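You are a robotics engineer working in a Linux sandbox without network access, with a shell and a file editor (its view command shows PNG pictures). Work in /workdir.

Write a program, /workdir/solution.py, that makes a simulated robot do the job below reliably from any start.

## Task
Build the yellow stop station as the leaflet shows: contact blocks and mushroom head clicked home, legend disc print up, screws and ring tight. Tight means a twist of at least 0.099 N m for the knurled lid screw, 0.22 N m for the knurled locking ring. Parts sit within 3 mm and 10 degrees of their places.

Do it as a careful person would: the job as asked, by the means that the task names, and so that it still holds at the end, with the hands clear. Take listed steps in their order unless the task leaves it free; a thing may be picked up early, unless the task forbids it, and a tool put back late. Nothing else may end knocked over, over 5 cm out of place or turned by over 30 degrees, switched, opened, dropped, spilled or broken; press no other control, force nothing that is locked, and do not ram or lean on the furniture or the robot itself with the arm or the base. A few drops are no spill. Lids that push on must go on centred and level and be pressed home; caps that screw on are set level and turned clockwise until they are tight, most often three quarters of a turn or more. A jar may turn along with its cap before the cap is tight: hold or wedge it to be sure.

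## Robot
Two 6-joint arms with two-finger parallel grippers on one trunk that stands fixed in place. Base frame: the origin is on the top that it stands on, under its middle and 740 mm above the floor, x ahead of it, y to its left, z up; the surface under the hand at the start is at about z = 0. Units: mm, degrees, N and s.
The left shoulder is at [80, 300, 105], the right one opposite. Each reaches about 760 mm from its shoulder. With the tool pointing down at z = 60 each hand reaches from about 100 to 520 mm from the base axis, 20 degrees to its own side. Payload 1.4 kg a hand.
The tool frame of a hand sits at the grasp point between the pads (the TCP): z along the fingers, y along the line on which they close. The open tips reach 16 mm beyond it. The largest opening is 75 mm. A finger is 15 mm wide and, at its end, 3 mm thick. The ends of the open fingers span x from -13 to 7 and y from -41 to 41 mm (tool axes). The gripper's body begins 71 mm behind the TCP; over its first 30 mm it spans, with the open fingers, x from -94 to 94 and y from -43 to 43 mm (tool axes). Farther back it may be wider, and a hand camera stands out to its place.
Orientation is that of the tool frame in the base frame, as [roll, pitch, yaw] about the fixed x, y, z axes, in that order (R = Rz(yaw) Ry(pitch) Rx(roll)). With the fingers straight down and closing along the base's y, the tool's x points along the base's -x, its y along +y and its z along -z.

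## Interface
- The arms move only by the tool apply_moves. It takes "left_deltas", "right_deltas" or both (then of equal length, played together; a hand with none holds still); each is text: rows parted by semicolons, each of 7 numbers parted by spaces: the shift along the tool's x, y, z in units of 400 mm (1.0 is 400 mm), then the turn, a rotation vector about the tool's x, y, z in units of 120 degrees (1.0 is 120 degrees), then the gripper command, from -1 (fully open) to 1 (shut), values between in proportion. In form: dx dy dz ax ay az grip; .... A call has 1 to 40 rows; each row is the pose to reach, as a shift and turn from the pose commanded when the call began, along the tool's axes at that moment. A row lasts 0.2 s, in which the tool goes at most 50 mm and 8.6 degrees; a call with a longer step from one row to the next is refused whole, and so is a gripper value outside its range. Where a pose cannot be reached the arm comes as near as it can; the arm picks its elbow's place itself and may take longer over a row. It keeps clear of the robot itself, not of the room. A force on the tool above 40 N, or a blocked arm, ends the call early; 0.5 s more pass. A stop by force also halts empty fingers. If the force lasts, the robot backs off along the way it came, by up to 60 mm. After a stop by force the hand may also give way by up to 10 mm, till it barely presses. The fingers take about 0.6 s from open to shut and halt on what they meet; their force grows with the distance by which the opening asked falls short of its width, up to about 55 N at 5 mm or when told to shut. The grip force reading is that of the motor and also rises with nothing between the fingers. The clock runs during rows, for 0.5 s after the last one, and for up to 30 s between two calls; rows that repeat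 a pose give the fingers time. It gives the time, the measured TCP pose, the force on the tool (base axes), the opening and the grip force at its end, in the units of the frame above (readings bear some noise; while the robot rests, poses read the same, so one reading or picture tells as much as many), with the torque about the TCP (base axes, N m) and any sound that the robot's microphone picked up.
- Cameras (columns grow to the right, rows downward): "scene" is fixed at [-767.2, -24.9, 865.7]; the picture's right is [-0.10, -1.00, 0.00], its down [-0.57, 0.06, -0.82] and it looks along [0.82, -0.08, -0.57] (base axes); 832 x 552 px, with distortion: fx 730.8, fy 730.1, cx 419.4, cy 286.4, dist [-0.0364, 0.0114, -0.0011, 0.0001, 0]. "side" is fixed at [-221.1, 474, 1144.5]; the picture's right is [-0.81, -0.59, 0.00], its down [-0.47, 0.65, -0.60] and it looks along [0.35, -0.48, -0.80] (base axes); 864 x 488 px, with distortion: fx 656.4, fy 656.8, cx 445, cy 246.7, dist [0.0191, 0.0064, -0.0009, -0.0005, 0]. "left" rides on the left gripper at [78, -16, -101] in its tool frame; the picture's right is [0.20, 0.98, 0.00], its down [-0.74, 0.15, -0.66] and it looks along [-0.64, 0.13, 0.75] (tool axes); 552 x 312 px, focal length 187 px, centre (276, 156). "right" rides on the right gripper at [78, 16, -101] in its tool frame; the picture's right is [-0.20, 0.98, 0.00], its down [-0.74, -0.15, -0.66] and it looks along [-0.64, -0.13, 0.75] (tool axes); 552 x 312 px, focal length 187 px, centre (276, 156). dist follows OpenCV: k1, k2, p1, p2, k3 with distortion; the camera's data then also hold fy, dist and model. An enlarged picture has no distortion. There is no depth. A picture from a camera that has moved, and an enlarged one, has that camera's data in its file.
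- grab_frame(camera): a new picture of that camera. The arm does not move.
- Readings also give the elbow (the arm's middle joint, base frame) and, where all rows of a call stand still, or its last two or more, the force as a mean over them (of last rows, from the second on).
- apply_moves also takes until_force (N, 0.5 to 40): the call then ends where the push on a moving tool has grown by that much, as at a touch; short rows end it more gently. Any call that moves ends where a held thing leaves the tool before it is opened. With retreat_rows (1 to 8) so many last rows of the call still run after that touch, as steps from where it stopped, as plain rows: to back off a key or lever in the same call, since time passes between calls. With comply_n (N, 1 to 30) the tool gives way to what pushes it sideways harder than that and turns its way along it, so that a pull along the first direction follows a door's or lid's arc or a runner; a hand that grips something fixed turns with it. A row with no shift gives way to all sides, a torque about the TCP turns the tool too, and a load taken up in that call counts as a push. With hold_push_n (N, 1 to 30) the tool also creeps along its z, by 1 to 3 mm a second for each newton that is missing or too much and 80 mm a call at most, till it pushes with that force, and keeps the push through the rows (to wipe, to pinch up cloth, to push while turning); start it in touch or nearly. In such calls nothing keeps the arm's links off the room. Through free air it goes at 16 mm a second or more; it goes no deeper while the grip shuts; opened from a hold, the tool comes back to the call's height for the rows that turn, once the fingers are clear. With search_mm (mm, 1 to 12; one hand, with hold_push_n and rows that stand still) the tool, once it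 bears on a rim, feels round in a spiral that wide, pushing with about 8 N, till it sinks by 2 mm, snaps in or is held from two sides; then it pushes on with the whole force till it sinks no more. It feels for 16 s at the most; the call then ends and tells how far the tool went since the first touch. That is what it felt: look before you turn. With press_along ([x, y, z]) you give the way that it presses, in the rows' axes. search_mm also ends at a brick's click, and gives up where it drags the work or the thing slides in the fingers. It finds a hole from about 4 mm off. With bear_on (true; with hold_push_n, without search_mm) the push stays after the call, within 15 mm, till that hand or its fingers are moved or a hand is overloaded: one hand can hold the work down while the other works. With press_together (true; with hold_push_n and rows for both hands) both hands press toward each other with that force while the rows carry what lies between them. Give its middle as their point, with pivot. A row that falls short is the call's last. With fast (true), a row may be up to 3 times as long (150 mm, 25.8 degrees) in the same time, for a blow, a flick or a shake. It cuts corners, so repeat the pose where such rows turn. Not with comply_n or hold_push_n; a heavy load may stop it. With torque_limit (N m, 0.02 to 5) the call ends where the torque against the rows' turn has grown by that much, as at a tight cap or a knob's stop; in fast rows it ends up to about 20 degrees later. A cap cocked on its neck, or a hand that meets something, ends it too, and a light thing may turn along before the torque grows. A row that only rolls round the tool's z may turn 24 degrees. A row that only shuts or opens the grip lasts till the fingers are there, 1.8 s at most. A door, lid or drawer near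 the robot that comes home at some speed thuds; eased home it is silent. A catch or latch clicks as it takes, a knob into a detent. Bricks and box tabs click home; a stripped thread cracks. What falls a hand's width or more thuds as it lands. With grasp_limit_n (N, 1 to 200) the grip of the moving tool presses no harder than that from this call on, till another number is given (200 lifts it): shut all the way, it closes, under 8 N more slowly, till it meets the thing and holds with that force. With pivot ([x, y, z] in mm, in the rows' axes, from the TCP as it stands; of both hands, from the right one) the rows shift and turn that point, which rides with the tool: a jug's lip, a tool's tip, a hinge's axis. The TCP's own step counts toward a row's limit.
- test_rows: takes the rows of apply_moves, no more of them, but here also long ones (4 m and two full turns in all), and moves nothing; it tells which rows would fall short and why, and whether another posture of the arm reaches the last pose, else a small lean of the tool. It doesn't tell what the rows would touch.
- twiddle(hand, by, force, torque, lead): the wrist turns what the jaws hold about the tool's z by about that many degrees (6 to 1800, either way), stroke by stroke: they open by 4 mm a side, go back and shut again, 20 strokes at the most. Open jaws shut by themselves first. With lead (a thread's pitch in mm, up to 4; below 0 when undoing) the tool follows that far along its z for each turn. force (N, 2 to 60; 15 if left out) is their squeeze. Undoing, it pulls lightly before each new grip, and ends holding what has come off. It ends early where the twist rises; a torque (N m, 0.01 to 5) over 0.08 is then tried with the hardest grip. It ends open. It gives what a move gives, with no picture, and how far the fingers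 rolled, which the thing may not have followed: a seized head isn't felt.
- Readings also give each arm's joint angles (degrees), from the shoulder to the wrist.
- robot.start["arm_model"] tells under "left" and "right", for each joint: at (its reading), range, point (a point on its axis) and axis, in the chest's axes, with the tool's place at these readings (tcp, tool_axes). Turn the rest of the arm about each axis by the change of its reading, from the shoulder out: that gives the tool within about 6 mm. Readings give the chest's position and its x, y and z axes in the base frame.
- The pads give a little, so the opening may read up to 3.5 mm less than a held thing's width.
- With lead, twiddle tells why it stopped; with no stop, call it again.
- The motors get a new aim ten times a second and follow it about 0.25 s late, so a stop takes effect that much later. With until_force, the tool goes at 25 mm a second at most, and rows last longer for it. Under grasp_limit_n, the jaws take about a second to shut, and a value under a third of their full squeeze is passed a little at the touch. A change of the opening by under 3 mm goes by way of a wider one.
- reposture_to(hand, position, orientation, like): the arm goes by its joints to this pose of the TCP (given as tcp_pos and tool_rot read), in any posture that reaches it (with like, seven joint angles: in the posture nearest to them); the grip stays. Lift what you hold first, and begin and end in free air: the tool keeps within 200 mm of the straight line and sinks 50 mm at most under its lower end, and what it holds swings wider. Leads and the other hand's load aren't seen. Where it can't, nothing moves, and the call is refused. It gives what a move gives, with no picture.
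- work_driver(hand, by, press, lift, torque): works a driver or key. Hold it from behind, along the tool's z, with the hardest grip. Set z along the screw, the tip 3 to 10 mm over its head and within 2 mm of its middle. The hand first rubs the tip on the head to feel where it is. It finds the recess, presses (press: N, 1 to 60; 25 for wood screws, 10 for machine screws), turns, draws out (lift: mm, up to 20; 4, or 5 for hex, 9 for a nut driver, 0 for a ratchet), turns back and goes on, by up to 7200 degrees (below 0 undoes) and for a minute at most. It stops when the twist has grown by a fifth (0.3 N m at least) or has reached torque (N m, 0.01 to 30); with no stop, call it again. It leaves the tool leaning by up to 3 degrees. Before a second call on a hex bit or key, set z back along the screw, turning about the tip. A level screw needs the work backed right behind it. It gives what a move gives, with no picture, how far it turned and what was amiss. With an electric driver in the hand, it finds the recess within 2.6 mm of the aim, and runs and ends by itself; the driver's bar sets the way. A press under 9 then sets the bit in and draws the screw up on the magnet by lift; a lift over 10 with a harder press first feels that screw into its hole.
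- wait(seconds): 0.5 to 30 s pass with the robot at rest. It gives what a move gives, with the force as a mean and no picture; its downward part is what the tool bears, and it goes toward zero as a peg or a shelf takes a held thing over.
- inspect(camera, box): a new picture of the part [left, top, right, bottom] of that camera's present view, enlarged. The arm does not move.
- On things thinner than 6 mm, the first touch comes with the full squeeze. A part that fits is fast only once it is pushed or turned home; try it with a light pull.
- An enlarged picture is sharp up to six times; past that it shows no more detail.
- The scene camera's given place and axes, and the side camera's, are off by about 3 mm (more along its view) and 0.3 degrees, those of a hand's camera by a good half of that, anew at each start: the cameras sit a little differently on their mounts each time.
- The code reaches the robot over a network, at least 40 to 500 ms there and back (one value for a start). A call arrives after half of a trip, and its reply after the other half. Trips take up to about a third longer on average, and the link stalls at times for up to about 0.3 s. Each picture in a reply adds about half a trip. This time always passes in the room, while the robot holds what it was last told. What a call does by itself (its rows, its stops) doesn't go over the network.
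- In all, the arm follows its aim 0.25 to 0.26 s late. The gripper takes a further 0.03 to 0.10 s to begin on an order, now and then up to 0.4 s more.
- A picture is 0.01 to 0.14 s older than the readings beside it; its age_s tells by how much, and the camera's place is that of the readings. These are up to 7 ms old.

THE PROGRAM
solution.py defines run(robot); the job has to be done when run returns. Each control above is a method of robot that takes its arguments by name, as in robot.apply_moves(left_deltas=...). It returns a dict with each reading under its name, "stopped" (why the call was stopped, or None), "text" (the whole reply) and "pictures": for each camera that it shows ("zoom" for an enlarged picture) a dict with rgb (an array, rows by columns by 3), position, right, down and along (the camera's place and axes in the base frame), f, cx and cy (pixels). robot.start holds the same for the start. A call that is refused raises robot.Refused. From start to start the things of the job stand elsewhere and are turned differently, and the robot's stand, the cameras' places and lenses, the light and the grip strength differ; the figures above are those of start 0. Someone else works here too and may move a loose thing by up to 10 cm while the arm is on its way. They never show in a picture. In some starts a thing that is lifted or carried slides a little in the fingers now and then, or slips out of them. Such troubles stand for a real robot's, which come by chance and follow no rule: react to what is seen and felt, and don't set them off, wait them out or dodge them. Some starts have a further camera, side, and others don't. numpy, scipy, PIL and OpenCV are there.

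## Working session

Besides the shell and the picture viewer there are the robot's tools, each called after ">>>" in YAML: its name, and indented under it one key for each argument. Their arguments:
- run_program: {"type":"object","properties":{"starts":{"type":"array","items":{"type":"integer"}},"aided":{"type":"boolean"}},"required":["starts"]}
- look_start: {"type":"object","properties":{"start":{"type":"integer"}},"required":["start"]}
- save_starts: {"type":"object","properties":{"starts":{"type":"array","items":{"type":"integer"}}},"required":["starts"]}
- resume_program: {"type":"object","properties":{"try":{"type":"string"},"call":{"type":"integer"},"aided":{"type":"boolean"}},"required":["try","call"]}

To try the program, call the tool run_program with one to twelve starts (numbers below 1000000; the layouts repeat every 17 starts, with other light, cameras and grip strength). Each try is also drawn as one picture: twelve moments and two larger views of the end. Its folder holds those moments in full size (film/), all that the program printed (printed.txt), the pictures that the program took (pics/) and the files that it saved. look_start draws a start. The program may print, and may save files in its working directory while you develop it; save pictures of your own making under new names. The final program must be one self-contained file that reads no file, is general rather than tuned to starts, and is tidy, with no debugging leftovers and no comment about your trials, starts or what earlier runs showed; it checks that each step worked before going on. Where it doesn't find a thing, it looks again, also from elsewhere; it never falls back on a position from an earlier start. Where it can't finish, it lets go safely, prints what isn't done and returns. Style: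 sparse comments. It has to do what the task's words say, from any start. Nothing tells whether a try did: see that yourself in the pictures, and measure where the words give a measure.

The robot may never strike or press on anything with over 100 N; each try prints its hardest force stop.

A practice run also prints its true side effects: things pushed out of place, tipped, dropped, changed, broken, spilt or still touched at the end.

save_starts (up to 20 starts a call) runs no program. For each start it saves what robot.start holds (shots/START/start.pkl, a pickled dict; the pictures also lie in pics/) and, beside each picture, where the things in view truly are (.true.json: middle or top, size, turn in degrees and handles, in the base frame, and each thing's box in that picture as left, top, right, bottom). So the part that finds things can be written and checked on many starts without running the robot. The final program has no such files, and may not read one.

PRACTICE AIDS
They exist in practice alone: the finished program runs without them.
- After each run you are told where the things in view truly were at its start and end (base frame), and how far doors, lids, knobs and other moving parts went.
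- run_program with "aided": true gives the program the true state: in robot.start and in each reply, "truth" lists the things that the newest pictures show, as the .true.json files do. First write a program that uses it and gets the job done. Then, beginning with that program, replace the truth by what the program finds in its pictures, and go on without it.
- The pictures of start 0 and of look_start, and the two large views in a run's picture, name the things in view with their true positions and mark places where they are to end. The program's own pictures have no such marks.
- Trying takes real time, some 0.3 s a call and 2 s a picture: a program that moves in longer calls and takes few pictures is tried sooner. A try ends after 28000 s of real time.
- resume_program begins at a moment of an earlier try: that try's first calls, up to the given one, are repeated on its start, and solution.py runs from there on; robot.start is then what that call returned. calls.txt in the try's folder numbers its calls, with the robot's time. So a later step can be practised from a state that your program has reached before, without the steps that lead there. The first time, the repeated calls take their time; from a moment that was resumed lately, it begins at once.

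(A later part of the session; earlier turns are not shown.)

```bash
cd /workdir; cat src/e_arm.py src/f_kinds.py
```

```text
# ---------------------------------------------------------------------------------------------- the arms

SLACK = np.array([0.33, 0.5, 0.62, 0.47, 0.48, 0.42])  # how far friction lets each joint lag its command
STIFFNESS = np.radians([80, 80, 80, 10, 10, 10])  # N m a degree
ROCK = SLACK * [1, 1, -1, 1, 1, 1]
DRIFT = np.diag(np.square([0.7, 0.7, 0.7, 0.18, 0.18, 0.18]))  # what the arm's model leaves unexplained
PLAY = np.square([[0.12]])


def eased(length):
    """Shares of a way, one a row, that start and end gently and never step more than 1 / length."""
    rows = int(np.ceil(length + 1.5 * np.sqrt(min(length, 4)) + 0.2))
    speed = np.minimum(np.minimum(np.arange(1, rows + 1), np.arange(rows, 0, -1)), 3.0)
    return np.cumsum(speed) / speed.sum()


class Arm(Camera):
    """An arm with its hand camera. Poses are true ones; joint angles are those that the motors read."""

    def __init__(self, world, side):
        super().__init__(world, side, (1.7, 1.7, 5, 0.2, 0.2, 0.2))
        self.offsets, self.stand = self.belief.add([1.5, 1.2, 1.5, 2.5, 2.5, 3.5]), self.belief.add([10, 8, 7])
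        self.sag, self.play, self.drift = self.belief.add([0.2]), self.belief.add([0.12]), self.belief.add(np.zeros(6))
        self.belief.fade(self.drift, 0, DRIFT)
        self.joints, self.grip, self.load, self.chances = None, -1.0, None, 0
        self.met = self.clicked = False
        self.read(world.robot.start)
        self.command = forward(side, self.joints)
        self.bracket = inv(self.command) @ self.given

    def read(self, reply):
        self.reply = reply
        axes = Rotation.from_euler("xyz", reply[self.name + "_tool_rot"], degrees=True).as_matrix()
        joints = inverse(self.name, frame(axes, reply[self.name + "_tcp_pos"]))
        if self.joints is not None:
            self.belief.fade(self.drift, np.exp(-abs(joints - self.joints).sum() / 60 - 0.02), DRIFT)
            self.belief.fade(self.play, 0.3, PLAY)
        self.joints, self.gap = joints, reply[self.name + "_finger_gap"]

    def errors(self, q):
        x = self.belief.mean
        return x[self.offsets] + x[self.play] * np.eye(6)[0] + x[self.sag] * self.lever(q)

    @staticmethod
    def lever(q):
        return np.sin(np.radians(q[..., 1:2])) * 2 * np.eye(6)[1]

    @property
    def cargo(self):
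        """Points all over the held part, in the tool frame."""
        return move(self.load.local, self.load.kind.balls) if self.load else ()

    def pose_at(self, q):
        x = self.belief.mean
        return shift(*x[self.stand]) @ forward(self.name, q + self.errors(q)) @ twist(x[self.drift])

    def joints_for(self, pose):
        x = self.belief.mean
        q = inverse(self.name, shift(*-x[self.stand]) @ pose @ inv(twist(x[self.drift])))
        return q - self.errors(q)

    @property
    def pose(self):
        return self.pose_at(self.joints)

    @property
    def eye(self):
        return self.pose @ self.bracket @ twist(self.belief.mean[self.mount])

    def terms(self, pose, hand=None):
        if hand is self:
            return super().terms(pose)
        J = -jacobian(self.name, self.joints + self.errors(self.joints),
                      shift(*-self.belief.mean[self.stand]) @ pose)
        return super().terms(pose) + [
            (self.offsets, J), (self.play, J[:, :1]), (self.sag, J @ self.lever(self.joints)[:, None]),
            (self.stand, -np.eye(6, 3) @ pose[:3, :3].T), (self.drift, -adjoint(inv(pose) @ self.pose))]

    def loosen(self):
        self.belief.widen(self.drift, 10 * DRIFT)

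    def shoot(self, low=0, high=1e4):
        view = super().shoot(low, high)
        self.joints = inverse(self.name, self.given @ inv(self.bracket))
        return view

    def find_fingers(self):
        """Measures how the camera sits on the hand."""
        model, terms = finger_model(self.gap), self.terms(self.pose, self)
        view = self.shoot_at(move(self.pose, [(6, s * self.gap / 2, z) for s in (1, -1) for z in (12, -25)]), 12)
        fit = Fit(view, model, inv(self.eye) @ self.pose, self.belief.predict(terms))
        debug_fit(self, view, None, fit, fit.support > 0.7)  #dbg
        if fit.support > 0.7:
            self.belief.update(terms, fit)
        return fit.support > 0.7

    def send(self, path, **options):
        """Commands joint angles, one set a row. Tells whether all rows were played."""
        if np.isnan(path).any():
            raise Trouble("a pose is out of reach")
        robot, gap = self.world.robot, untwist(inv(self.command) @ forward(self.name, path[0]))
        lead_in = int(max(norm(gap[:3]) / 40, norm(gap[3:]) / 7.5) / (3 if options.get("fast") else 1))
        path = np.r_[np.linspace(self.commanded, path[0], lead_in + 2)[1:-1], path]
        for k in range(0, len(path), 40):
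            poses = forward(self.name, path[k:k + 40])
            rows = [np.r_[untwist(inv(self.command) @ M) / np.repeat([400, 120], 3), self.grip] for M in poses]
            text = ";".join(" ".join(f"{v:.6f}" for v in row) for row in rows)
            try:
                self.read(robot.apply_moves(**{self.name + "_deltas": text}, **options))
            except robot.Refused as refusal:
                raise Trouble(f"a move was refused: {refusal}") from refusal
            text = self.reply["text"]
            self.clicked |= "snap" in text or "click" in text
            played = not self.reply["stopped"] and "out of reach" not in text
            self.command = poses[-1] if played else forward(self.name, self.joints)
            debug_send(self, played)  #dbg
            if self.load and (self.gap < 1 or "left the tool" in text):
                thing, self.load = self.load, None
                thing.lose(fallen=True)
                raise Trouble(f"the {thing.kind.name} slipped out of the fingers")
            if not played:
                return False
        return True

    @property
    def commanded(self):
        return inverse(self.name, self.command)

    def rows_along(self, path, speed=1.0):
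        """Rows along densely spaced joint angles, each joint commanded ahead by its friction."""
        poses = forward(self.name, path)
        steps = np.maximum(norm(np.diff(poses[:, :3, 3], axis=0), axis=1) / 38,
                           norm(np.diff(poses[:, :3, :3], axis=0), axis=(1, 2)) / 0.15)
        way = np.r_[0, np.cumsum(np.maximum(steps, abs(np.diff(path, axis=0)).max(1) / 9) / speed + 1e-9)]
        rows = np.stack([np.interp(eased(way[-1]) * way[-1], way, angles) for angles in path.T], 1)
        return rows + SLACK * np.tanh(np.diff(rows, axis=0, prepend=path[:1]) / 0.05)

    def learn(self, goal):
        """Puts half of what a free move has missed down to sag, which later commands then make up for."""
        self.command = forward(self.name, self.commanded + 0.5 * np.clip(self.joints - goal, -2 * SLACK, 2 * SLACK))

    def line(self, start, end):
        path = self.joints_for(np.array([blend(start, end, share) for share in np.linspace(0, 1, 12)]))
        if np.isnan(path).any():
            raise Trouble("a pose is out of reach")
        return np.clip(path, LOWEST + 0.8, HIGHEST - 0.8)

    def glide(self, *poses, speed=0.4):
        """Moves the tool along straight lines through the poses."""
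        lines = [self.line(a, b) for a, b in zip((self.pose,) + poses, poses)]
        if self.send(np.concatenate([self.rows_along(line, speed) for line in lines])):
            self.learn(lines[-1][-1])

    def settle(self, pose, rows=12):
        """Rocks the joints about a nearby pose, less and less, so that friction leaves them in its middle."""
        goal = np.clip(self.joints_for(pose), LOWEST + 1, HIGHEST - 1)
        swing = np.linspace(1.7, 0.7, rows) * (-1)**np.arange(rows)
        if self.send(goal + np.r_[swing, 0][:, None] * ROCK):
            self.learn(goal)

    def travel(self, goal, gap=None):
        """Goes round whatever is in the way to a pose or to joint angles, with the fingers at a gap."""
        goal = self.joints_for(goal) if np.ndim(goal) == 2 else goal
        if np.isnan(goal).any():
            raise Trouble("a pose is out of reach")
        path = Space(self.world, self).route(np.clip(goal, LOWEST + 1, HIGHEST - 1), self.gap, self.cargo)
        if not self.send(self.rows_along(path, 0.7 if self.load else 1.0)):
            raise Trouble("the arm was stopped on its way")
        self.learn(path[-1])
        if gap is not None and not self.load:
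            self.open(gap)

    def sink(self, pose, speed=12.0):
        """Moves slowly to a pose with rocking joints, so that what the hand holds can find its own way."""
        path, rows = self.line(self.pose, pose), 4 + int(norm((pose - self.pose)[:3, 3]) / (0.2 * speed))
        shares = np.minimum(np.arange(1, rows + 1) / (rows - 3), 1)
        path = np.stack([np.interp(shares, np.linspace(0, 1, len(path)), angles) for angles in path.T], 1)
        path += 0.5 * SLACK * np.tanh((path[-1] - path[0]) / 0.3)
        return self.send(np.r_[path + 0.9 * (-1)**np.arange(rows)[:, None] * ROCK, path[-1:]])

    def lead(self, point, force):
        """How far the commands have to run ahead of the joints to press straight down on a point."""
        J = jacobian(self.name, self.joints + self.errors(self.joints), shift(*point - self.belief.mean[self.stand]))
        return -force / 1000 * np.degrees(J[2]) / STIFFNESS

    def press(self, point, force):
        """Presses on a point that the tool already bears on, then lets up."""
        start, lead = self.commanded, self.lead(point, force)
        lead += SLACK * np.tanh(lead)
        shares = np.r_[np.linspace(0.12, 1, 8), 1, 1][:, None]
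        self.send(np.clip(start + shares * (self.joints + lead - start), LOWEST, HIGHEST))
        log("  press", force, "F", self.reply.get(self.name + "_mean force"), "z %.1f" % self.pose[2, 3], sounds(self.reply))  #dbg
        self.send(np.linspace(self.commanded, self.joints + 0.15 * lead, 4)[1:])

    def open(self, gap):
        grip = float(np.clip(1 - gap / 37.5, -1, 1))
        if grip != self.grip:
            self.grip = grip
            self.send([self.commanded])

    def shut(self, force=200):
        self.grip = 1.0
        self.send([self.commanded], grasp_limit_n=force)
# ---------------------------------------------------------------------------------------------- kinds of things

TIP = 14.1  # how far the fingertips reach beyond the tool point
Body = collections.namedtuple("Body", "pose half corner ball")
Grasp = collections.namedtuple("Grasp", "pose width cost skew")  # skew: how far the closing jaws can turn the part
Sign = collections.namedtuple("Sign", "colour material height radius")  # the patch that gives a thing away
LEAFLET_BOARD = shift(y=-96) @ turn("x", -30)
LEANS = (-35, -25, -12, 0, 12, 22, 32, 40, 46, 50)
ROUGH = 4.0  # the cost of a grasp that only serves to fetch or turn a part


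def slab(x0, x1, y0, y1, z0, z1, corner=0.0, at=np.eye(4)):
    low, high = np.array([x0, y0, z0]), np.array([x1, y1, z1])
    return Body(at @ shift(*(low + high) / 2), (high - low) / 2, corner, 0)


def post(radius, z0, z1, at=np.eye(4)):
    return slab(-radius, radius, -radius, radius, z0, z1, radius, at)


def carried(bodies, pose):
    return [body._replace(pose=pose @ body.pose) for body in bodies]


def pinch(height, azimuth, lean):
    """A tool pose with the pads over the origin and their lowest corner at a height."""
    drop = 3 * np.cos(np.radians(lean)) + 6 * abs(np.sin(np.radians(lean)))
    return shift(z=height + drop) @ turn("z", azimuth) @ turn("y", 180 - lean) @ shift(z=3 - TIP)


def pinches(width, height, azimuths=(0,), rest=np.eye(4), cost=0.0, skew=0, leans=LEANS):
    return [Grasp(inv(rest) @ pinch(height, azimuth, lean), width, cost, skew) for azimuth in azimuths for lean in leans]


def rough(width, height, azimuths, rest=np.eye(4)):
    return pinches(width, height, azimuths, rest, ROUGH, 15, (-40,) + LEANS)


def tipped(axis, degrees, centre, height):
    """A part turned about a point of its own axis, which then stands at a height over the origin."""
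    return shift(z=height) @ turn(axis, degrees) @ shift(z=-centre)


class Kind:
    """fold: in how many turns about z it looks the same. rests: the ways in which it can lie, the usual one first.
    least: the share of its outline that a picture has to show."""

    def __init__(self, name, solids, bodies, sign=None, fold=1, grasps=(), rests=(np.eye(4),), least=0.58):
        self.name, self.model, self.bodies, self.grasps, self.rests = name, Model(solids), bodies, grasps, rests
        self.sign, self.least = sign, least
        self.turns, self.round = turn("z", np.arange(fold) * 360 / fold), fold > 2
        balls = []
        for pose, half, corner, _ in bodies if grasps else []:
            grid = np.array(list(itertools.product(*(np.linspace(-h, h, 2 + int(h / 8)) for h in half))))
            grid[:, :2] *= np.minimum(1, (corner or 1e3) / (norm(grid[:, :2], axis=1, keepdims=True) + 1e-9))
            balls += list(move(pose, grid))
        self.balls = np.array(balls)

    def bottom(self, pose):
        return move(pose, self.model.points)[..., 2].min(-1)

    def yaws(self, rest, step):
        return turn("z", np.arange(0, 360 / len(self.turns) if abs(rest[2, 2]) > 0.99 else 360, step))

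    def tumbles(self, floor):
        """Poses at all slants with the lowest point at a height."""
        poses = [turn("y", slant) @ turn("z", roll) for slant in np.arange(0, 181, 22.5)
                 for roll in range(0, 180 if slant % 180 and not self.round else 1, 30)]
        return [shift(z=floor - self.bottom(pose)) @ pose for pose in poses]


def block_kind(colour):
    flat, edgewise = tipped("y", 90, 20, 5.8), tipped("x", 90, 20, 16.8)
    grasps = pinches(33.6, 28) + pinches(33.6, 31, cost=0.4) + rough(11.6, 24, (90,))
    grasps += rough(33.6, 0.5, (0, 180), flat) + rough(11.6, 11, (90, 270), edgewise)
    return Kind(colour + " block", block_solids(colour), [slab(-6, 6, -17, 17, 0, 40), slab(-3, 3, -4, 4, 40, 43.5)],
                Sign(colour, colour, 22, 14), 2, grasps, (np.eye(4), flat, edgewise))


def grommet_kind():
    flat, edgewise, inverted = tipped("y", 90, 9.6, 7.55), tipped("x", 90, 9.6, 10.5), tipped("y", 180, 9.6, 9.2)
    grasps = pinches(21, 10, skew=15) + rough(15, 4, (90,)) + rough(21, 1, (0, 180), flat)
    grasps += rough(15, 4, (90, 270), edgewise) + rough(21, 3, (0,), inverted) + rough(15, 3, (90,), inverted)
    return Kind("grommet", grommet_solids(), [slab(-7.5, 7.5, -10.5, 10.5, 0, 19)], Sign("drab", "rubber", 10, 9), 2,
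                grasps, (np.eye(4), flat, edgewise, inverted))


def screw_kind():
    flat, inverted = tipped("y", 90, 6.8, 7.7), tipped("y", 180, 6.8, 6.85)
    grasps = pinches(15.4, 1, (0, 180), flat, skew=25) + rough(15.4, 1, (0,), inverted)
    grasps += pinches(3.4, 0, (0, 180), shift(28) @ flat, ROUGH + 2, 65)
    return Kind("screw", screw_solids(), [post(7.7, 0, 13.7), post(1.7, -33.6, 0)], Sign("yellow", "brass", 8, 8), 24,
                grasps, (flat, inverted))


def ring_kind():
    rim = tipped("y", 90, 5, 15.65)
    grasps = pinches(31.3, 0.5) + rough(31.3, 9, (0, 180), rim) + rough(10, 20, (90, 270), rim)
    return Kind("ring", ring_solids(), [post(15.7, 0, 10)], Sign("grey", "steel", 10, 15), 24, grasps, (np.eye(4), rim), 0.45)


def head_kind():
    rim, inverted = tipped("y", 90, 14.5, 19.1), tipped("y", 180, 14.5, 7)
    grasps = pinches(38.2, 8) + rough(38.2, 12, (0, 180), rim) + rough(38.2, 0.5, (0,), inverted)
    return Kind("mushroom head", head_solids(), [post(11.2, 0, 10.2), post(19.1, 10.2, 21.5)], Sign("red", "red", 17, 17),
                24, grasps, (np.eye(4), rim, inverted))


def base_kind():
    half = [slab(-37, 37, 33.2, 36, 10, 42), slab(34.2, 37, -36, 36, 10, 42)]
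    half += [post(5.3, 10, 47.5, shift(28, y)) for y in (27, -27)]
    return Kind("base", base_solids(), [slab(-70, 70, -60, 60, 0, 10)] + half + carried(half, turn("z", 180)),
                Sign("dark", "black", 30, 36), 2, least=0.5)


def leaflet_kind():
    bodies = [slab(-213, 213, -3, back, -100, up, at=LEAFLET_BOARD) for back, up in ((8, 306), (85, 250), (170, 175))]
    return Kind("leaflet", [box(-210, 210, 0, 3, 0, 303, "white").moved(LEAFLET_BOARD)], bodies)


RED_BLOCK, GREEN_BLOCK, GROMMET, SCREW = block_kind("red"), block_kind("green"), grommet_kind(), screw_kind()
RING, HEAD, BASE, LEAFLET = ring_kind(), head_kind(), base_kind(), leaflet_kind()
LID = Kind("lid", lid_solids(), [slab(-37, 37, -36, 36, 0, 34), post(10.3, 34, 48.3), post(5, 48.3, 59.5)],
           Sign("yellow", "yellow", 25, 36), 2, pinches(20.6, 36.5, range(0, 180, 15)))
DISC = Kind("legend disc", disc_solids(), [post(28.3, 0, 2)], Sign("yellow", "lemon", 31, 25), 24,
            pinches(56.6, -3.5) + pinches(56.6, -0.5, cost=2, leans=(0, 12)), (shift(z=30), np.eye(4)))
HOLDER = Kind("holder", holder_solids(), [slab(-80, 80, -20, 20, 0, 18), post(16, 18, 35, shift(45))], least=0.45)
```

```bash
cd /workdir; cat src/g_planning.py
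```

```text
# ---------------------------------------------------------------------------------------------- planning

# Balls that cover an arm: the link that carries each, its place there and its radius.
ARM_BALLS = np.array([
    (0, 0, 0, -60, 42), (1, 0, 0, 0, 50), (1, 0, 0, 90, 40), (1, 0, 0, 180, 40), (2, 0, 0, 0, 52), (2, 45, 0, 55, 50),
    (2, 120, 0, 60, 36), (2, 180, 0, 60, 36), (3, 0, 0, 0, 44), (4, 0, 0, 0, 42), (4, 0, 0, 55, 42),
    (6, -44, 0, -120, 41), (6, 84, 16, -107, 22), (6, 25, 8, -107, 14), (6, 55, 12, -107, 14)]
    + [(6, x, y, -80, 23) for x in (-76, -44, -12) for y in (-30, 0, 30)])
FINGER_BALLS = np.array([(x, r + inner, z, r) for z, front, back, count, inner, r in (
    (12.6, 4.7, -4.7, 3, 0, 1.5), (6, 4.3, -9.5, 3, 0, 2), (-2, 3.6, -15.5, 3, 0, 2.6), (-12, 2.8, -23.5, 4, 0.5, 3.6),
    (-25, 0, -35, 3, 0.5, 6.5), (-42, -3, -50, 3, 0.5, 11), (-58, -7, -65, 3, 0.5, 14))
    for x in np.linspace(front, back, count)])
MAST = [post(60, 0, 50), post(48, 50, 110), post(32, 0, 520, shift(z=90) @ turn("y", -21))]
HOME, TUCKED = np.array([0.0, -15, 100, 68, 90, 0]), np.array([0.0, -27, 119, 66, 90, 0])
FAR = 20.0


def arm_balls(arm, q, gap, load=()):
    """Centres and radii of the balls that cover an arm in some postures, and the points that it carries."""
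    frames = shift(*arm.belief.mean[arm.stand]) @ links(arm.name, q + arm.errors(q))
    places = np.c_[ARM_BALLS[:, 1:4] * [1, 1 if arm.name == "right" else -1, 1], np.ones(len(ARM_BALLS))]
    centres = [np.einsum("nsij,sj->nsi", frames[:, ARM_BALLS[:, 0], :3], places)]
    finger = FINGER_BALLS[:, :3] + np.reshape(gap, (-1, 1, 1)) * [0, 0.5, 0]
    centres += [move(frames[:, 6], points) for points in (finger, finger * [1, -1, 1], np.reshape(load, (-1, 3)))]
    return np.concatenate(centres, 1), np.r_[ARM_BALLS[:, 4], np.tile(FINGER_BALLS[:, 3], 2), np.ones(len(load))]


class Space:
    """The room that one arm has to move in."""

    def __init__(self, world, arm, without=()):
        self.arm, other = arm, world.other(arm)
        centres, radii = arm_balls(other, other.joints[None], other.gap)
        bodies = MAST + [Body(shift(*c), np.zeros(3), 0, r + 10) for c, r in zip(centres[0], radii) if r > 4]
        for thing in world.known():
            if thing.hand is not arm and thing not in without:
                bodies += carried(thing.bodies, thing.pose)
        poses, self.half, self.corner, self.ball = (np.array(column) for column in zip(*bodies))
        self.centres, self.axes = poses[:, :3, 3], poses[:, :3, :3]

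    def distance(self, centres, radii):
        """From each ball to the nearest body, up to FAR."""
        bound = norm(self.half, axis=1) + self.ball + FAR
        squares = (centres**2).sum(1)[:, None] - 2 * centres @ self.centres.T + (self.centres**2).sum(1)
        i, j = np.nonzero(squares < (bound + radii[:, None])**2)
        d = abs(np.einsum("ni,nij->nj", centres[i] - self.centres[j], self.axes[j])) - self.half[j]
        flat = d[:, :2] + self.corner[j, None]
        d = np.c_[norm(np.maximum(flat, 0), axis=1) + np.minimum(flat.max(1), 0) - self.corner[j], d[:, 2]]
        gaps = np.full(len(centres), FAR)
        np.minimum.at(gaps, i, norm(np.maximum(d, 0), axis=1) + np.minimum(d.max(1), 0) - self.ball[j] - radii[i])
        return gaps

    def clearance(self, q, gap, load=()):
        gap, gaps = np.broadcast_to(gap, len(q)), [np.zeros(0)]
        for k in range(0, len(q), 100):
            centres, radii = arm_balls(self.arm, q[k:k + 100], gap[k:k + 100], load)
            own = norm(centres[:, 11:, None] - centres[:, None, :4], axis=3) - radii[11:, None] - radii[:4]
            centres, radii = centres[:, 2:], radii[2:]
            room = self.distance(centres.reshape(-1, 3), np.tile(radii, len(centres))).reshape(len(centres), -1)
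            height = centres[..., 2] - radii + 2.5 * (radii < 2.1)  # the fingertips may touch the table
            gaps.append(np.minimum(np.minimum(room, height).min(1), own.min((1, 2))))
        return np.concatenate(gaps)

    def strain(self, ways, gap):
        """How awkward each way is; a way is a few tool poses, the first one at the work. inf if it can't be gone."""
        q = self.arm.joints_for(ways)
        margin = np.minimum(q - np.maximum(LOWEST, [-180, -180, 20, -180, 0, -180]), HIGHEST - q).min((0, 2))
        cost, k = np.full(len(margin), np.inf), np.flatnonzero(margin > 2)
        gap, clear = np.broadcast_to(gap, len(margin)), np.full(len(margin), FAR)
        for step in q:
            clear[k] = np.minimum(clear[k], self.clearance(step[k], gap[k]))
            k = k[clear[k] > 0.7]
        cost[k] = 4 * np.exp(-margin[k] / 5) + 3 * np.exp(-clear[k] / 1.5) + ((q[0, k, 4:] - [90, 0])**2) @ [2e-4, 3e-5]
        return cost

    def route(self, goal, gap, load=()):
        """Densely spaced joint angles from where the arm is to the goal."""
        start, rng = self.arm.joints, np.random.default_rng(0)
        ends = self.clearance(np.array([start, goal]), gap, load)
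        lifts = [[q + share * (HOME - q) * [0, 1, 1, 1, 1, 0] for share in (0, 0.15, 0.3, 0.6, 1)] for q in (start, goal)]
        detours = [(a, b) for a in lifts[0] for b in lifts[1]]
        detours.sort(key=lambda via: abs(np.diff([start, *via, goal], axis=0))[:, :4].sum())
        for _ in range(150):
            scatter = rng.normal(size=(2, 6)) * [15, 15, 15, 20, 15, 25] * rng.random()
            detours.append(np.clip([lift[rng.integers(5)] for lift in lifts] + scatter, LOWEST + 20, HIGHEST - 3))
        best, best_path = -np.inf, None
        for via in detours:
            corners = np.array([start, *via, goal])
            path = np.concatenate([np.linspace(a, b, 1 + int(abs((b - a) * [1, 1, 1, 1, 0.6, 0.3]).max() / 1.2), False)
                                   for a, b in zip(corners, corners[1:])] + [[goal]])
            tips = forward(self.arm.name, path)[:, :3, 3]
            wanted = np.minimum(ends[:, None] - 1 + 0.12 * norm(tips - tips[[0, -1], None], axis=2), 14).min(0)
            spare = (self.clearance(path, gap, load) - wanted).min()
            if spare > best:
                best, best_path = spare, path
            if spare >= 0:
                break
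        if best < -4 or ends[1] < -2:
            raise Trouble("there is no free way for the arm")
        return best_path


def approach(poses, rise=12.0, back=30.0):
    return np.stack([poses, shift(z=rise / 2) @ poses, shift(z=rise) @ poses, shift(z=rise) @ poses @ shift(z=-back)])


def leaning(poses):
    return np.degrees(np.arctan2(-poses[..., 2, 0], -poses[..., 2, 2]))


def skewed(tools, degrees, up):
    """Tool poses turned about the vertical through the pads, and raised."""
    pads = (tools @ shift(z=TIP - 3))[..., :3, 3].T
    return shift(z=up) @ shift(*pads) @ turn("z", degrees) @ shift(*-pads) @ tools


def opening(grasp, skew=0):
    return min(grasp.width + 10 + 19 * np.tan(np.radians(abs(skew))), 75)


# Heights above a place: where the fingers let go, where the part can first touch, and where it is well clear.
Place = collections.namedtuple("Place", "pose release entry clear lean force")
# Ways to bend a grasp that doesn't fit as it is: degrees to turn it about the vertical and mm to raise it.
MAKESHIFTS = [(s * skew, 0) for skew in (8, 15, 25, 35, 45, 55, 65) for s in (1, -1)]
MAKESHIFTS += [(skew, up) for skew in (0, 15, -15) for up in (2, 4, 6)] + [(0, 0)]
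LET_FALL = 5  # from how high a part may be let go over the table


def grasp_costs(space, kind, grasps, poses, place=None, makeshift=None):
    """For each pose of a part, each grasp and each of the part's like turns, the cost of holding it so."""
    skew, up = makeshift or (0, 0)
    tools = poses[:, None, None] @ kind.turns @ np.array([g.pose for g in grasps])[:, None]
    cost = 16 * abs(tools[..., 2, 1]) + [[g.cost / 2 + abs(skew) / 10 + up * (1 + 9 / g.width) if g.skew >= abs(skew)
                                          else np.inf] for g in grasps]
    gaps = np.zeros(cost.shape) + [[g.width + 5 if place else opening(g, skew)] for g in grasps]
    usable = (abs(tools[..., 2, 1]) < (0.55 if makeshift else 0.1)) & (tools[..., 2, 2] < -0.5) & (cost < np.inf)
    if place:
        usable &= [[g.cost < ROUGH] for g in grasps]
        cost += np.polyval([0.6, 1, 0], np.square((leaning(tools) - place.lean) / 20))
        ways = approach(shift(z=place.release) @ tools[usable], place.clear - place.release, 0)
    else:
        cost += np.square((leaning(tools) - 10) / 50)
        ways = approach(skewed(tools[usable], skew, up))
    cost[usable] += np.max([space.strain(ways, gaps[usable] - less) for less in ((0, 6) if place else (0,))], 0)
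    return np.where(usable, cost, np.inf)


def fitting_costs(space, kind, grasps, places, makeshift=None):
    """For each place, grasp and like turn, the cost of putting a part in."""
    station = space.arm.world.station.pose
    costs = [grasp_costs(space, kind, grasps, (station @ place.pose)[None], place, makeshift)[0] for place in places]
    return np.array(costs) + norm(station[:3, 3] - SHOULDER[space.arm.name]) / 100


def free_spots(world, thing, count=6):
    """Places on the table, well apart, where a part can be set down."""
    hull = ConvexHull(world.ground).equations
    grid = np.stack(np.meshgrid(np.arange(60, 520, 12.0), np.arange(-500, 500, 12.0), [14.0]), -1).reshape(-1, 3)
    grid = grid[(grid[:, :2] @ hull[:, :2].T + hull[:, 2]).max(1) < -15]
    size = norm(move(thing.kind.rests[0], thing.kind.balls)[:, :2], axis=1).max()
    space = Space(world, world.arms[0], [thing])
    room = space.distance(grid, np.full(len(grid), size + 15)) + 15
    reach = np.array([norm((grid - SHOULDER[arm.name])[:, :2], axis=1) for arm in world.arms])
    merit = np.where(room > 6, room - abs(reach - 270).min(0) / 8, -np.inf)
    spots = []
    for bonus in [-reach.max(0) / 3] + [0] * (count - 1):
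        if merit.max() > -np.inf:
            spots.append(grid[(merit + bonus).argmax(), :2])
            merit[norm(grid[:, :2] - spots[-1], axis=1) < 90] = -np.inf
    return spots


def stopovers(world, thing, spaces, ends):
    """Poses on the table, the costs for each arm and grasp of putting a part there, and of the rest of the way."""
    kind = thing.kind
    rests = [rest for rest in kind.rests if kind.bottom(rest) < 1][:None if thing.fallen else 1]
    poses = np.array([shift(*spot) @ yaw @ rest for spot in free_spots(world, thing, 4 if len(rests) > 1 else 6)
                      for rest in rests for yaw in kind.yaws(rest, 22.5)])
    if not len(poses):
        raise Trouble("there is no room on the table")
    picks, falls = (np.stack([grasp_costs(space, kind, kind.grasps, shift(z=up) @ poses).min(2) for space in spaces], 1)
                    for up in (0, LET_FALL))
    puts = np.minimum(picks, falls + 2)
    hops = np.array([(pick + puts).min((1, 2)) for pick in picks])
    hops += norm(poses[:, None, :2, 3] - poses[:, :2, 3], axis=2) / 300
    rest = (picks + ends).min((1, 2))
    for _ in range(3):
        rest = np.minimum(rest, (hops + rest + 5).min(1))
    return poses, puts, rest + 5 + norm(poses[:, :2, 3] - thing.pose[:2, 3], axis=1) / 300


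def choose_grasp(world, thing, places):
    """How the cheapest way to one of the places begins: arm, grasp, makeshift, and whether it leads straight there."""
    kind, spaces = thing.kind, [Space(world, arm, [thing]) for arm in world.arms]
    ends = np.array([fitting_costs(space, kind, kind.grasps, places).min((0, 2)) for space in spaces])
    for variants in ([None], [None] + MAKESHIFTS):
        picks = np.array([[grasp_costs(space, kind, kind.grasps, thing.pose[None], None, variant)[0]
                           + 2 * (not space.arm.met) + 4 * bool(variant) for space in spaces] for variant in variants])
        picks += world.whims(picks.shape[:3])[..., None]
        if picks.min() < 9:
            break
    total = (picks[0].min(2) + ends)[None]
    if picks.min() < np.inf and not total.min() < ends.min() + 7:
        _, puts, rest = stopovers(world, thing, spaces, ends)
        total = np.r_[total, [picks.min((0, 3)) + (puts + np.minimum(rest, 99)[:, None, None]).min(0)]]
    if total.min() == np.inf:
        raise Trouble(f"no grasp brings the {kind.name} to its place")
    detour, side, index = np.unravel_index(total.argmin(), total.shape)
    picks = picks[:None if detour else 1, side, index]
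    variant, like = np.unravel_index(picks.argmin(), picks.shape)
    grasp = kind.grasps[index]._replace(pose=kind.turns[like] @ kind.grasps[index].pose)
    log("  plan", kind.name, thing.pose[:3, 3], world.arms[side].name, "total %.1f" % total.min(), "via table" if detour else "direct", "lean %.0f" % leaning(thing.pose @ grasp.pose), "w", grasp.width, grasp.cost, variants[variant], "tilt %.2f" % (thing.pose @ grasp.pose)[2, 1], "up", thing.pose[2, :3], "askew" * thing.askew)  #dbg
    return world.arms[side], grasp, variants[variant] or (0, 0), not detour


def choose_place(world, arm, places):
    """The place that the held part is best put in, and in which of its like turns."""
    held = [Grasp(inv(arm.load.local), arm.gap, 0, 0)]
    costs = fitting_costs(Space(world, arm), arm.load.kind, held, places, (0, 0))[:, 0]
    index, like = np.unravel_index((costs + world.whims(costs.shape) / 2).argmin(), costs.shape)
    log("  target", index, "%.1f" % costs.min())  #dbg
    return (places[index], arm.load.kind.turns[like]) if costs.min() < 22 else (None, None)


def choose_stopover(world, arm, places):
    """A pose on the table for the held part. If it is held so that no rest can be reached, any low pose."""
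    thing, kind, space = arm.load, arm.load.kind, Space(world, arm)
    spaces, held = [Space(world, either, [thing]) for either in world.arms], [Grasp(inv(thing.local), arm.gap, 0, 0)]
    ends = np.array([fitting_costs(either, kind, kind.grasps, places).min((0, 2)) for either in spaces])
    poses, _, rest = stopovers(world, thing, spaces, ends)
    anyhow = np.array([shift(*spot) @ pinch(2, azimuth, 12) @ thing.local
                       for spot in free_spots(world, thing) for azimuth in (-45, 0, 45)])
    anyhow = shift(z=np.maximum(2 - kind.bottom(anyhow), 0)) @ anyhow
    poses = np.concatenate([poses, shift(z=LET_FALL) @ poses, anyhow])
    rest = np.r_[np.minimum(rest, 99), np.minimum(rest, 99) + 2, np.full(len(anyhow), 90)]
    costs = grasp_costs(space, kind, held, poses, None, (0, 0))[:, 0] + rest[:, None]
    index, like = np.unravel_index(costs.argmin(), costs.shape)
    log("  target table", poses[index][:3, 3], "up", poses[index][2, :3], "%.1f" % costs.min(), "rest %.1f" % rest[index])  #dbg
    if costs.min() == np.inf:
        raise Trouble(f"the {kind.name} can't be set down as it is held")
    return poses[index] @ kind.turns[like]
```

```bash
cd /workdir; cat src/h_search.py src/i_survey.py
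```

```text
# ---------------------------------------------------------------------------------------------- finding things

LEAFLET_PRINT = [(153, 0, 235), (-48, 0, 143), (-149, 0, 138), (56, 0, 111), (-100, 0, 61), (102, 0, 48)]  # yellow
HUES = dict(red="red", green="green", yellow="yellow", brass="yellow", lemon="yellow")
CELL = 3.0
CELLS = np.stack(np.meshgrid(np.arange(-120, 780, CELL), np.arange(-750, 750, CELL)), -1)


def table_tone(view, eye):
    """The features of the table, which is the bluest large surface."""
    f = view.sample_at(move(inv(eye), np.insert(CELLS[50:-50:3, 40:-60:3], 2, 0, -1)), view.features, np.nan)
    f = f[~np.isnan(f[..., 0])]
    f = f[f[:, 0] > np.percentile(f[:, 0], 30)]
    warmth = f[:, 1] + f[:, 2]
    return np.median(f[warmth < np.percentile(warmth, 15) + 0.1], 0)


def colour_classes(view, tone):
    light, a, b = np.moveaxis(view.features - tone, -1, 0)
    plain, grey = (abs(a - 0.1) < 0.35) & (abs(b - 0.15) < 0.45), 1.9 * a + 2.7 * b
    light = light - np.percentile(np.r_[light[plain & (grey < 0.3) & (light > -0.7)], 0], 60)
    grey, dim = np.clip(grey / 0.5 - 0.3, 0, 1), np.clip(-light / 0.5 - 0.3, 0, 1)
    maps = dict(red=(a > 0.7) & (a > 0.95 * b), yellow=(b > 0.65) & (a < 0.95 * b) & (a > -0.3), green=a < -0.45,
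                dark=plain * np.clip(-light / 0.4 - 1.4, 0, 1), drab=plain * np.maximum(dim, 0.7 * grey),
                grey=plain * grey * (light > -0.6), table=plain * (grey < 0.7) * (dim < 0.7))
    return {name: image.astype(np.float32) for name, image in maps.items()}


def overview(camera):
    view = camera.shoot()
    camera.tone = table_tone(view, camera.eye)
    return view, colour_classes(view, camera.tone)


def leaflet_pose(cameras):
    """Searches the pose in which the leaflet's print and its lower edge match what the cameras show."""
    spots = move(LEAFLET_BOARD, LEAFLET_PRINT)
    sheet = move(LEAFLET_BOARD, [(x, 0, z) for x in (-200, -20, 200) for z in (12, 90, 190)])
    front = np.array([(x, -112, 0) for x in (-205, -100, 0, 100, 205)])
    sights = [(*overview(camera), inv(camera.eye)) for camera in cameras]

    def match(x, y, yaw, blur):
        poses, scores = shift(x, y) @ turn("z", yaw), []
        for view, maps, seen in sights:
            maps = cv2.GaussianBlur(np.dstack([maps["yellow"], maps["table"]]), (0, 0), blur)
            on, beside, ahead = (view.sample_at(move(seen @ poses, p), maps, 0) for p in (spots, sheet, front))
            scores.append(np.sqrt(on[..., 0]).mean(1) - beside.sum(2).mean(1) / 2 + ahead[..., 1].mean(1) / 3)
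        return np.array(scores)

    guesses = np.array([(r * np.cos(a), r * np.sin(a), np.degrees(a) - 90 + turned) for r in range(360, 800, 20)
                        for a in np.arange(-0.9, 0.9, 20 / r) for turned in range(-70, 71, 7)])
    for step, blur in ((8, 7), (3, 4), (1, 2.5)):
        best = guesses[(np.maximum(match(*guesses.T, blur), 0)**2).sum(0).argmax()]
        guesses = best + np.array(list(itertools.product(range(-3, 4), repeat=3))) * [step, step, step / 3]
    log("  leaflet", best, match(*best[:, None], 2.5).ravel())  #dbg
    return shift(*best[:2]) @ turn("z", best[2]) if match(*best[:, None], 2.5).max() > 0.72 else None


def holder_pose(cameras, disc):
    """The pose of the holder under the disc in which its top covers least of what looks like table."""
    poses = shift(*disc.pose[:2, 3]) @ turn("z", np.arange(0, 360, 2)) @ shift(-45)
    top, score = [(x, y, 18) for x in range(-75, 10, 6) for y in (-16, -8, 0, 8, 16)], 0
    for camera in cameras:
        view, maps = overview(camera)
        score += view.sample_at(move(inv(camera.eye) @ poses, top), maps["drab"] - maps["table"], 0).mean(1)
    return poses[score.argmax()]


def worth_a_look(world, points):
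    """Which points of the table the hands can reach and nothing fixed stands on."""
    x, y, _ = np.moveaxis(points, -1, 0)
    fine = (np.hypot(x - 60, abs(y) - 300) < 720) & (np.hypot(x, y) > 62) & (x > -60)
    fine &= (abs(x - 55) > 42) | (abs(abs(y) - 300) > 105)
    if not world.station.lost:
        fine &= norm(points - world.station.middle, axis=-1) < 560
    if not world.leaflet.lost:
        along, behind, _ = np.moveaxis(move(inv(world.leaflet.pose), points), -1, 0)
        fine &= behind < np.where(abs(along) < 210, -85, 80)
    return fine


def hidden(camera, spot):
    """Whether the robot itself stands in the way to a spot."""
    eye = camera.eye[:3, 3]
    balls = [(move(MAST[2].pose, np.outer(range(-300, 260, 30), [0, 0, 1])), np.full(19, 28))]
    for arm in camera.world.arms:
        centres, radii = arm_balls(arm, arm.joints[None], arm.gap)
        balls.append((centres[0, :4], radii[:4]) if arm is camera else (centres[0], radii))
    centres, radii = (np.concatenate(column) for column in zip(*balls))
    share = np.clip((centres - eye) @ (spot - eye) / norm(spot - eye)**2, 0, 1)
    return (norm(eye + np.outer(share, spot - eye) - centres, axis=1) < 0.8 * radii).any()


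def likely_spots(camera, view, maps, kind, fallen):
    """Places with a patch of the kind's colour and size that no known thing accounts for, the likeliest first."""
    world, (colour, material, height, radius) = camera.world, kind.sign
    points = np.insert(CELLS, 2, height, -1)
    patch, table = (view.sample_at(move(inv(camera.eye), points), maps[name], 0) for name in (colour, "table"))
    inner, outer = (cv2.GaussianBlur(patch, (0, 0), k * radius / CELL) for k in (0.6, 1.5))
    floor = 0.6 * (norm(points - world.station.middle, axis=2) < 120) if fallen and not world.station.lost else 0
    score = (inner - outer) * np.clip(cv2.GaussianBlur(table, (0, 0), 2 * radius / CELL) * 4 - 0.8, floor, 1)
    size = int(2 * radius / CELL) | 1
    peaks = (score > (0.04 if kind is RING else 0.12)) & (score == cv2.dilate(score, np.ones((size, size))))
    spots = points[peaks][np.argsort(-score[peaks])]
    vague = [thing for thing in world.known() if thing.kind.sign and camera.doubt(thing) > 2.5]
    for spot in spots[worth_a_look(world, spots)]:
        ground = camera.behind(spot, *vague)[1]
        apart = HUES.get(ground) != HUES.get(material) or ground == "steel"
        if (ground == "table" or fallen and apart and ground != "finger") and not hidden(camera, spot):
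            yield spot


def silhouette(kind, pixels, size, band):
    """A template that weighs the patch of the kind's colour against a band round it."""
    image = np.zeros(size, np.uint8)
    for solid, corners in zip(kind.model.solids, np.split(pixels, kind.model.firsts)):
        if solid.weight > 0:
            hull = cv2.convexHull(np.int32(corners * 8))
            cv2.fillConvexPoly(image, hull, 1 + (solid.material == kind.sign.material), shift=3)
    patch = np.float32(image == 2)
    rim = cv2.dilate(patch, np.ones((2 * band + 1,) * 2)) * (image == 0)
    return patch / (patch.sum() + 1) - rim / (rim.sum() + 1)


def hunches(camera, view, maps, kind, spot, rests):
    """Poses near a spot in which the kind's silhouette covers its colour well, each with its score and rest."""
    (colour, _, _, radius), eye, seen = kind.sign, camera.eye, inv(camera.eye)
    scale = view.focal / move(seen, [spot])[0, 2]
    shrink = min(1.0, (0.7 if radius > 20 else 1.4) / scale)
    reach, half = (int(scale * shrink * mm) for mm in (20 + 0.5 * radius, 1.5 * (kind.model.size + 5)))
    centre = view.project(move(seen, [spot]))[0]
    image = cv2.warpAffine(cv2.GaussianBlur(maps[colour], (0, 0), 0.4 / shrink),
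                           np.c_[shrink * np.eye(2), half + reach - shrink * centre], (2 * (half + reach),) * 2)

    def aimed(pose, pixel):
        middle, way = move(pose, [kind.model.middle])[0], eye[:3, :3] @ view.rays([pixel])[0]
        return shift(*eye[:3, 3] + way * (middle[2] - eye[2, 3]) / way[2] - middle) @ pose

    for rest in rests:
        found = []
        for pose in kind.yaws(rest, 15) @ rest:
            pixels = (view.project(move(seen @ aimed(pose, centre), kind.model.points)) - centre) * shrink + half
            template = silhouette(kind, np.clip(pixels, -999, 999), (2 * half, 2 * half), max(2, int(4 * scale * shrink)))
            _, score, _, corner = cv2.minMaxLoc(cv2.matchTemplate(image, template, cv2.TM_CCORR))
            found.append((score, aimed(pose, centre + (np.array(corner) - reach) / shrink), rest))
        scores = np.array([score for score, _, _ in found])
        peaks = (scores >= np.roll(scores, 1)) & (scores >= np.roll(scores, -1)) & (scores > 0.2)
        yield from (found[k] for k in np.flatnonzero(peaks))


def identify(camera, view, maps, kind, spot, others, fallen=False):
    """How a kind of thing near a spot explains the view best: a merit up to 1, its pose, and its rest if it has one."""
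    def judge(score, pose, rest, doubt, handicap):
        guess, doubt = inv(camera.eye) @ pose, doubt + camera.belief.predict(camera.terms(pose))
        fit = Fit(view, kind.model, guess, doubt, others, guess)
        fit = fit if rest is not None else Fit(view, kind.model, fit.pose, doubt, others, fit.pose)
        debug_hunch(view, kind, score, fit, camera.eye)  #dbg
        cover = min(score / (0.8 if kind.sign.material in HUES else 0.5), 1)
        seen = fit.support > 0.55 and fit.length > 2.2 * kind.model.size
        return seen * ((2 * fit.support + cover) / 3 - handicap), camera.eye @ fit.pose, rest

    def best(rests, count):
        return sorted(hunches(camera, view, maps, kind, spot, rests), key=lambda hunch: -hunch[0])[:count]

    verdicts = [(0, None, None)]
    for number, rest in enumerate(kind.rests[:None if fallen else 1]):
        verdicts += [judge(score, pose, rest, spread(pose, 3, 1.5, 0.5, 8), 0.02 * (number > 0))
                     for score, pose, _ in best([rest], 4)]
    if fallen and max(merit for merit, _, _ in verdicts) < 0.88:
        floor = max(camera.behind(spot, *(t for t in camera.world.things if t.kind is kind))[0][2], 0)
        verdicts += [judge(score, pose, None, spread(pose, 4, 8, 12, 12), 0.1)
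                     for score, pose, _ in best(kind.tumbles(floor if floor < 100 else 0), 12)]
    return max(verdicts, key=lambda verdict: verdict[0])


def levelled(kind, pose, rest):
    """The nearest pose in which a kind of thing lies in that rest."""
    pose = max(pose @ kind.turns, key=lambda M: M[2, :3] @ rest[2, :3]) @ inv(rest)
    return shift(*pose[:2, 3]) @ turn("z", np.degrees(np.arctan2(pose[1, 0], pose[0, 0]))) @ rest


def nearest_like(kind, pose, reference):
    return max(pose @ kind.turns, key=lambda M: np.trace(inv(M) @ reference))


def recognise(camera, kind, spot):
    """Takes a close picture of a spot. If a thing of that kind is there, it is measured and returned."""
    world, view = camera.world, camera.shoot_at([spot], 25 + kind.model.size)
    things = [t for t in world.things if t.kind is kind and not t.hand]
    near = [t for t in things if not t.lost and norm((t.middle - spot)[:2]) < 3 * camera.doubt(t) + 25]
    lost = sorted((t for t in things if t.lost), key=lambda t: not t.fallen)
    maps, others = colour_classes(view, camera.tone), camera.around(*near)
    merit, pose, rest = identify(camera, view, maps, kind, spot, others, any(t.fallen for t in near or lost))
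    debug_recognise(camera, view, kind, spot, others, pose, merit, rest)  #dbg
    rivals = [other for other in (HEAD, RED_BLOCK) if other is not kind and kind.sign.colour == "red"]
    if merit < 0.7 or any(identify(camera, view, maps, other, spot, others)[0] > merit for other in rivals):
        return None
    middle = move(pose, [kind.model.middle])[0]
    near = [t for t in near if norm((t.middle - middle)[:2]) < 3 * camera.doubt(t) + 20]
    thing = min(near, key=lambda t: norm(t.middle - middle), default=lost[0] if lost else None)
    if thing is None or Space(world, world.arms[0], [thing]).distance(middle[None], np.zeros(1))[0] < 0:
        return None
    guess = pose if rest is None else levelled(kind, pose, rest)
    if not thing.lost:
        guess = nearest_like(kind, guess, thing.pose)
        error = untwist(inv(guess) @ thing.pose)
        alike = norm(error[3:]) < 25 and (rest is None) == thing.askew and abs(guess[2, 3] - thing.pose[2, 3]) < 15
        if alike and camera.measure(view, thing, nearest_like(kind, pose, guess)):
            return thing
        thing.lose()
    guess = guess if thing.last is None else nearest_like(kind, guess, thing.last)
    thing.put(guess, spread(guess, 40, *((20, 15) if rest is None else (0.2, 0.1)), 20), askew=rest is None)
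    if camera.measure(view, thing, nearest_like(kind, pose, guess)):
        return thing
    thing.anchor = None
    return None


def scan(camera, misses=None):
    """Forgets the things that the camera shows to be gone, and looks for those that are missing.
    misses gathers where a kind was sought in vain, so that further scans get on to other spots."""
    world, (view, maps), misses = camera.world, overview(camera), [] if misses is None else misses
    for thing in world.known():
        if thing.kind.sign and thing.kind is not RING and not thing.hand:
            points = thing.middle + (3 * camera.doubt(thing) + 6) * (np.indices((7, 7, 7)).reshape(3, 1, -1).T / 3 - 1)
            if view.sample_at(move(inv(camera.eye), points), maps["table"], 0).min() > 0.9:
                log("  GONE", thing.kind.name, thing.middle, camera.name)  #dbg
                thing.lose()
    for kind in dict.fromkeys(thing.kind for thing in world.things if thing.kind.sign):
        things, tries = [t for t in world.things if t.kind is kind and not t.hand], 3
        spots = likely_spots(camera, view, maps, kind, any(t.lost and t.fallen for t in things))
        while tries and any(t.lost or camera.doubt(t) > 2.5 for t in things):
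            spot = next(spots, None)
            if spot is None:
                break
            eyes = [eye for other, place, eye in misses if other is kind and norm(place - spot) < 15]
            if len(eyes) < 3 and all(norm(eye - camera.eye[:3, 3]) > 40 for eye in eyes):
                if recognise(camera, kind, spot) is None:
                    misses.append((kind, spot, camera.eye[:3, 3]))
                    tries -= 1
# ---------------------------------------------------------------------------------------------- looking round

PARTS = [BASE, LID, DISC, HEAD, RED_BLOCK, RED_BLOCK, GREEN_BLOCK, SCREW, SCREW, GROMMET, GROMMET, RING]
LOOKOUTS = np.array([(0, -15, 100, 85, 90, 0), (0, 8, 78, 80, 90, 0), (0, 25, 55, 75, 90, 0), (0, -5, 98, 87, 90, 100),
                     (0, -5, 98, 87, 90, -100)], float)
SWING = np.eye(6)[0]


class World:
    def __init__(self, robot):
        self.robot, self.belief = robot, Belief()
        self.arms = [Arm(self, side) for side in ("right", "left")]
        self.fixed = [Camera(self, name) for name in ("scene", "side") if name in robot.start["pictures"]]
        self.things = [Thing(self.belief, kind) for kind in PARTS + [HOLDER, LEAFLET]]
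        self.station, self.holder, self.leaflet = self.things[0], self.things[-2], self.things[-1]
        self.ground = [SHOULDER[arm.name][:2] for arm in self.arms] + [np.zeros(2)]
        self.visited = [arm_balls(arm, arm.joints[None], arm.gap) for arm in self.arms]
        self.filled = []

    def known(self):
        return [thing for thing in self.things if not thing.lost]

    def other(self, arm):
        return self.arms[arm is self.arms[0]]

    @property
    def nearest_arm(self):
        return min(self.arms, key=lambda arm: norm(self.station.middle - SHOULDER[arm.name]))


def find_leaflet(world, cameras):
    """Places the leaflet, and a wall behind it that keeps the arms from going further than where they began."""
    pose = leaflet_pose(cameras)
    if pose is not None:
        back = max([85] + [(move(inv(pose), balls[0])[:, 1] + radii).max() + 3 for balls, radii in world.visited])
        world.leaflet.put(pose, np.eye(6))
        world.leaflet.bodies = LEAFLET.bodies + [slab(-900, 900, back, 500, 0, 900)]
    return pose is not None


def park(arm):
    """Tucks an arm in, then swings it as far aside as there is known to be room."""
    swings = np.arange(30, -31, -6) * np.sign(SHOULDER[arm.name][1])
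    goals = TUCKED + np.outer(np.r_[arm.joints[0], swings], SWING)
    room = Space(arm.world, arm).clearance(goals, arm.gap)
    aside = goals[1 + room[1:].argmax()]
    if abs(arm.joints - aside).max() > 7:
        if room[0] > 10 and abs(arm.joints - goals[0]).max() > 7:
            arm.travel(goals[0])
        if not arm.world.leaflet.lost:
            arm.travel(aside)


def sight(arm, q, points):
    """How well the hand camera would show each point from each posture, from 0 to 1."""
    tools = np.array([arm.pose_at(joints) for joints in q])
    X = move(inv(tools @ arm.bracket), points)
    u, v = np.moveaxis(arm.whole.project(X) / arm.whole.size * 2 - 1, -1, 0)
    return (abs(u) < 0.85) * (v > -0.85) * (v < np.where(abs(u) < 0.5, -0.15, 0.5)) * np.exp(-norm(X, axis=2) / 350)


def lookouts(world, points, count):
    """Moves the hands to one posture after another that shows most of the points not seen yet, and yields them."""
    wanted, shapes = np.ones(len(points)), [TUCKED] if world.leaflet.lost else LOOKOUTS
    postures = np.array([q + swing * SWING for q in shapes for swing in range(-90, 91, 15)])
    for _ in range(count):
        gains = np.array([sight(arm, postures, points) * (1 if arm.met else 0.4) for arm in world.arms])
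        for arm, gain in zip(world.arms, gains):
            gain[Space(world, arm).clearance(postures, 75, arm.cargo) < 18] = 0
            gain[(postures[:, 0] * np.sign(SHOULDER[arm.name][1]) > 0) & world.leaflet.lost] = 0
        side, k = np.unravel_index((gains @ wanted).argmax(), gains.shape[:2])
        if not gains[side, k].any():
            return
        wanted *= 1 - np.minimum(2.2 * gains[side, k], 0.9)
        world.arms[side].travel(postures[k], 75)
        yield world.arms[side]


def search(world, things):
    """Looks from one place after another, first where they were last, until the things are found."""
    def stations():
        yield from world.fixed
        for thing in things:
            if thing.lost and thing.last is not None:
                yield from lookouts(world, np.indices((5, 5, 1)).reshape(3, -1).T * 45.0 - [90, 90, 0]
                                    + [*thing.last[:2, 3], 10], 2)
        points = np.insert(CELLS[::12, ::12].reshape(-1, 2), 2, 10, 1)
        for k, arm in enumerate(lookouts(world, points[worth_a_look(world, points)], 10)):
            yield from [arm] + (world.fixed if k % 3 == 0 else [])

    cameras = stations()
    while any(thing.lost for thing in things):
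        camera = next(cameras, None)
        if camera is None:
            return False
        scan(camera)
    return True


def meet(world, arm):
    """Learns an arm's errors by looking at its fingers, and at the station from several sides."""
    station = world.station
    park(world.other(arm))
    for gap in (75, 40):
        arm.open(gap)
        arm.find_fingers()
    out = station.middle - SHOULDER[arm.name]
    for yaw, height in ((0, 130), (60, 100), (-60, 100), (0, 80)):
        poses = np.array([shift(*station.middle[:2], height + station.model.points[:, 2].max() / 2)
                          @ turn("z", np.degrees(np.arctan2(out[1], out[0]))) @ turn("y", 180 - lean)
                          @ turn("z", -yaw) @ shift(z=-back) for back in (0, 60) for lean in (15, 30, 45, 60)])
        q = arm.joints_for(poses)
        q = q[((q > LOWEST + 2) & (q < HIGHEST - 2)).all(1)]
        q = q[Space(world, arm).clearance(q, arm.gap) > 15]
        if len(q):
            arm.travel(q[0])
            arm.met |= arm.measure(arm.view_of(station, border=25 + 2 * arm.doubt(station)), station)
            scan(arm)
            if station.lost:
                break
    if not arm.met:
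        raise Trouble(f"the {arm.name} hand doesn't see the base")


def survey(world):
    """Finds what stands on the table. Parts that stay missing are sought again when their turn comes."""
    find_leaflet(world, world.fixed)
    for camera in world.fixed:
        scan(camera)
    for arm in world.arms:
        park(arm)
    if not search(world, [world.station]):
        raise Trouble("the base is not to be seen")
    meet(world, world.nearest_arm)
    ahead = [(x, y, 150) for x in (450, 550, 650) for y in range(-100, 200, 50)]
    if world.leaflet.lost and not any(find_leaflet(world, world.fixed + [hand]) for hand in lookouts(world, ahead, 5)):
        raise Trouble("the leaflet is not to be seen")
    search(world, [thing for thing in world.things if thing.kind.sign])
    for disc in (thing for thing in world.known() if thing.kind is DISC):
        pose = holder_pose(world.fixed + list(lookouts(world, [disc.middle], 1)), disc)
        world.holder.put(pose, spread(pose, 2, 0.2, 0.1, 3))
    world.ground += [thing.pose[:2, 3] for thing in world.known()]
```

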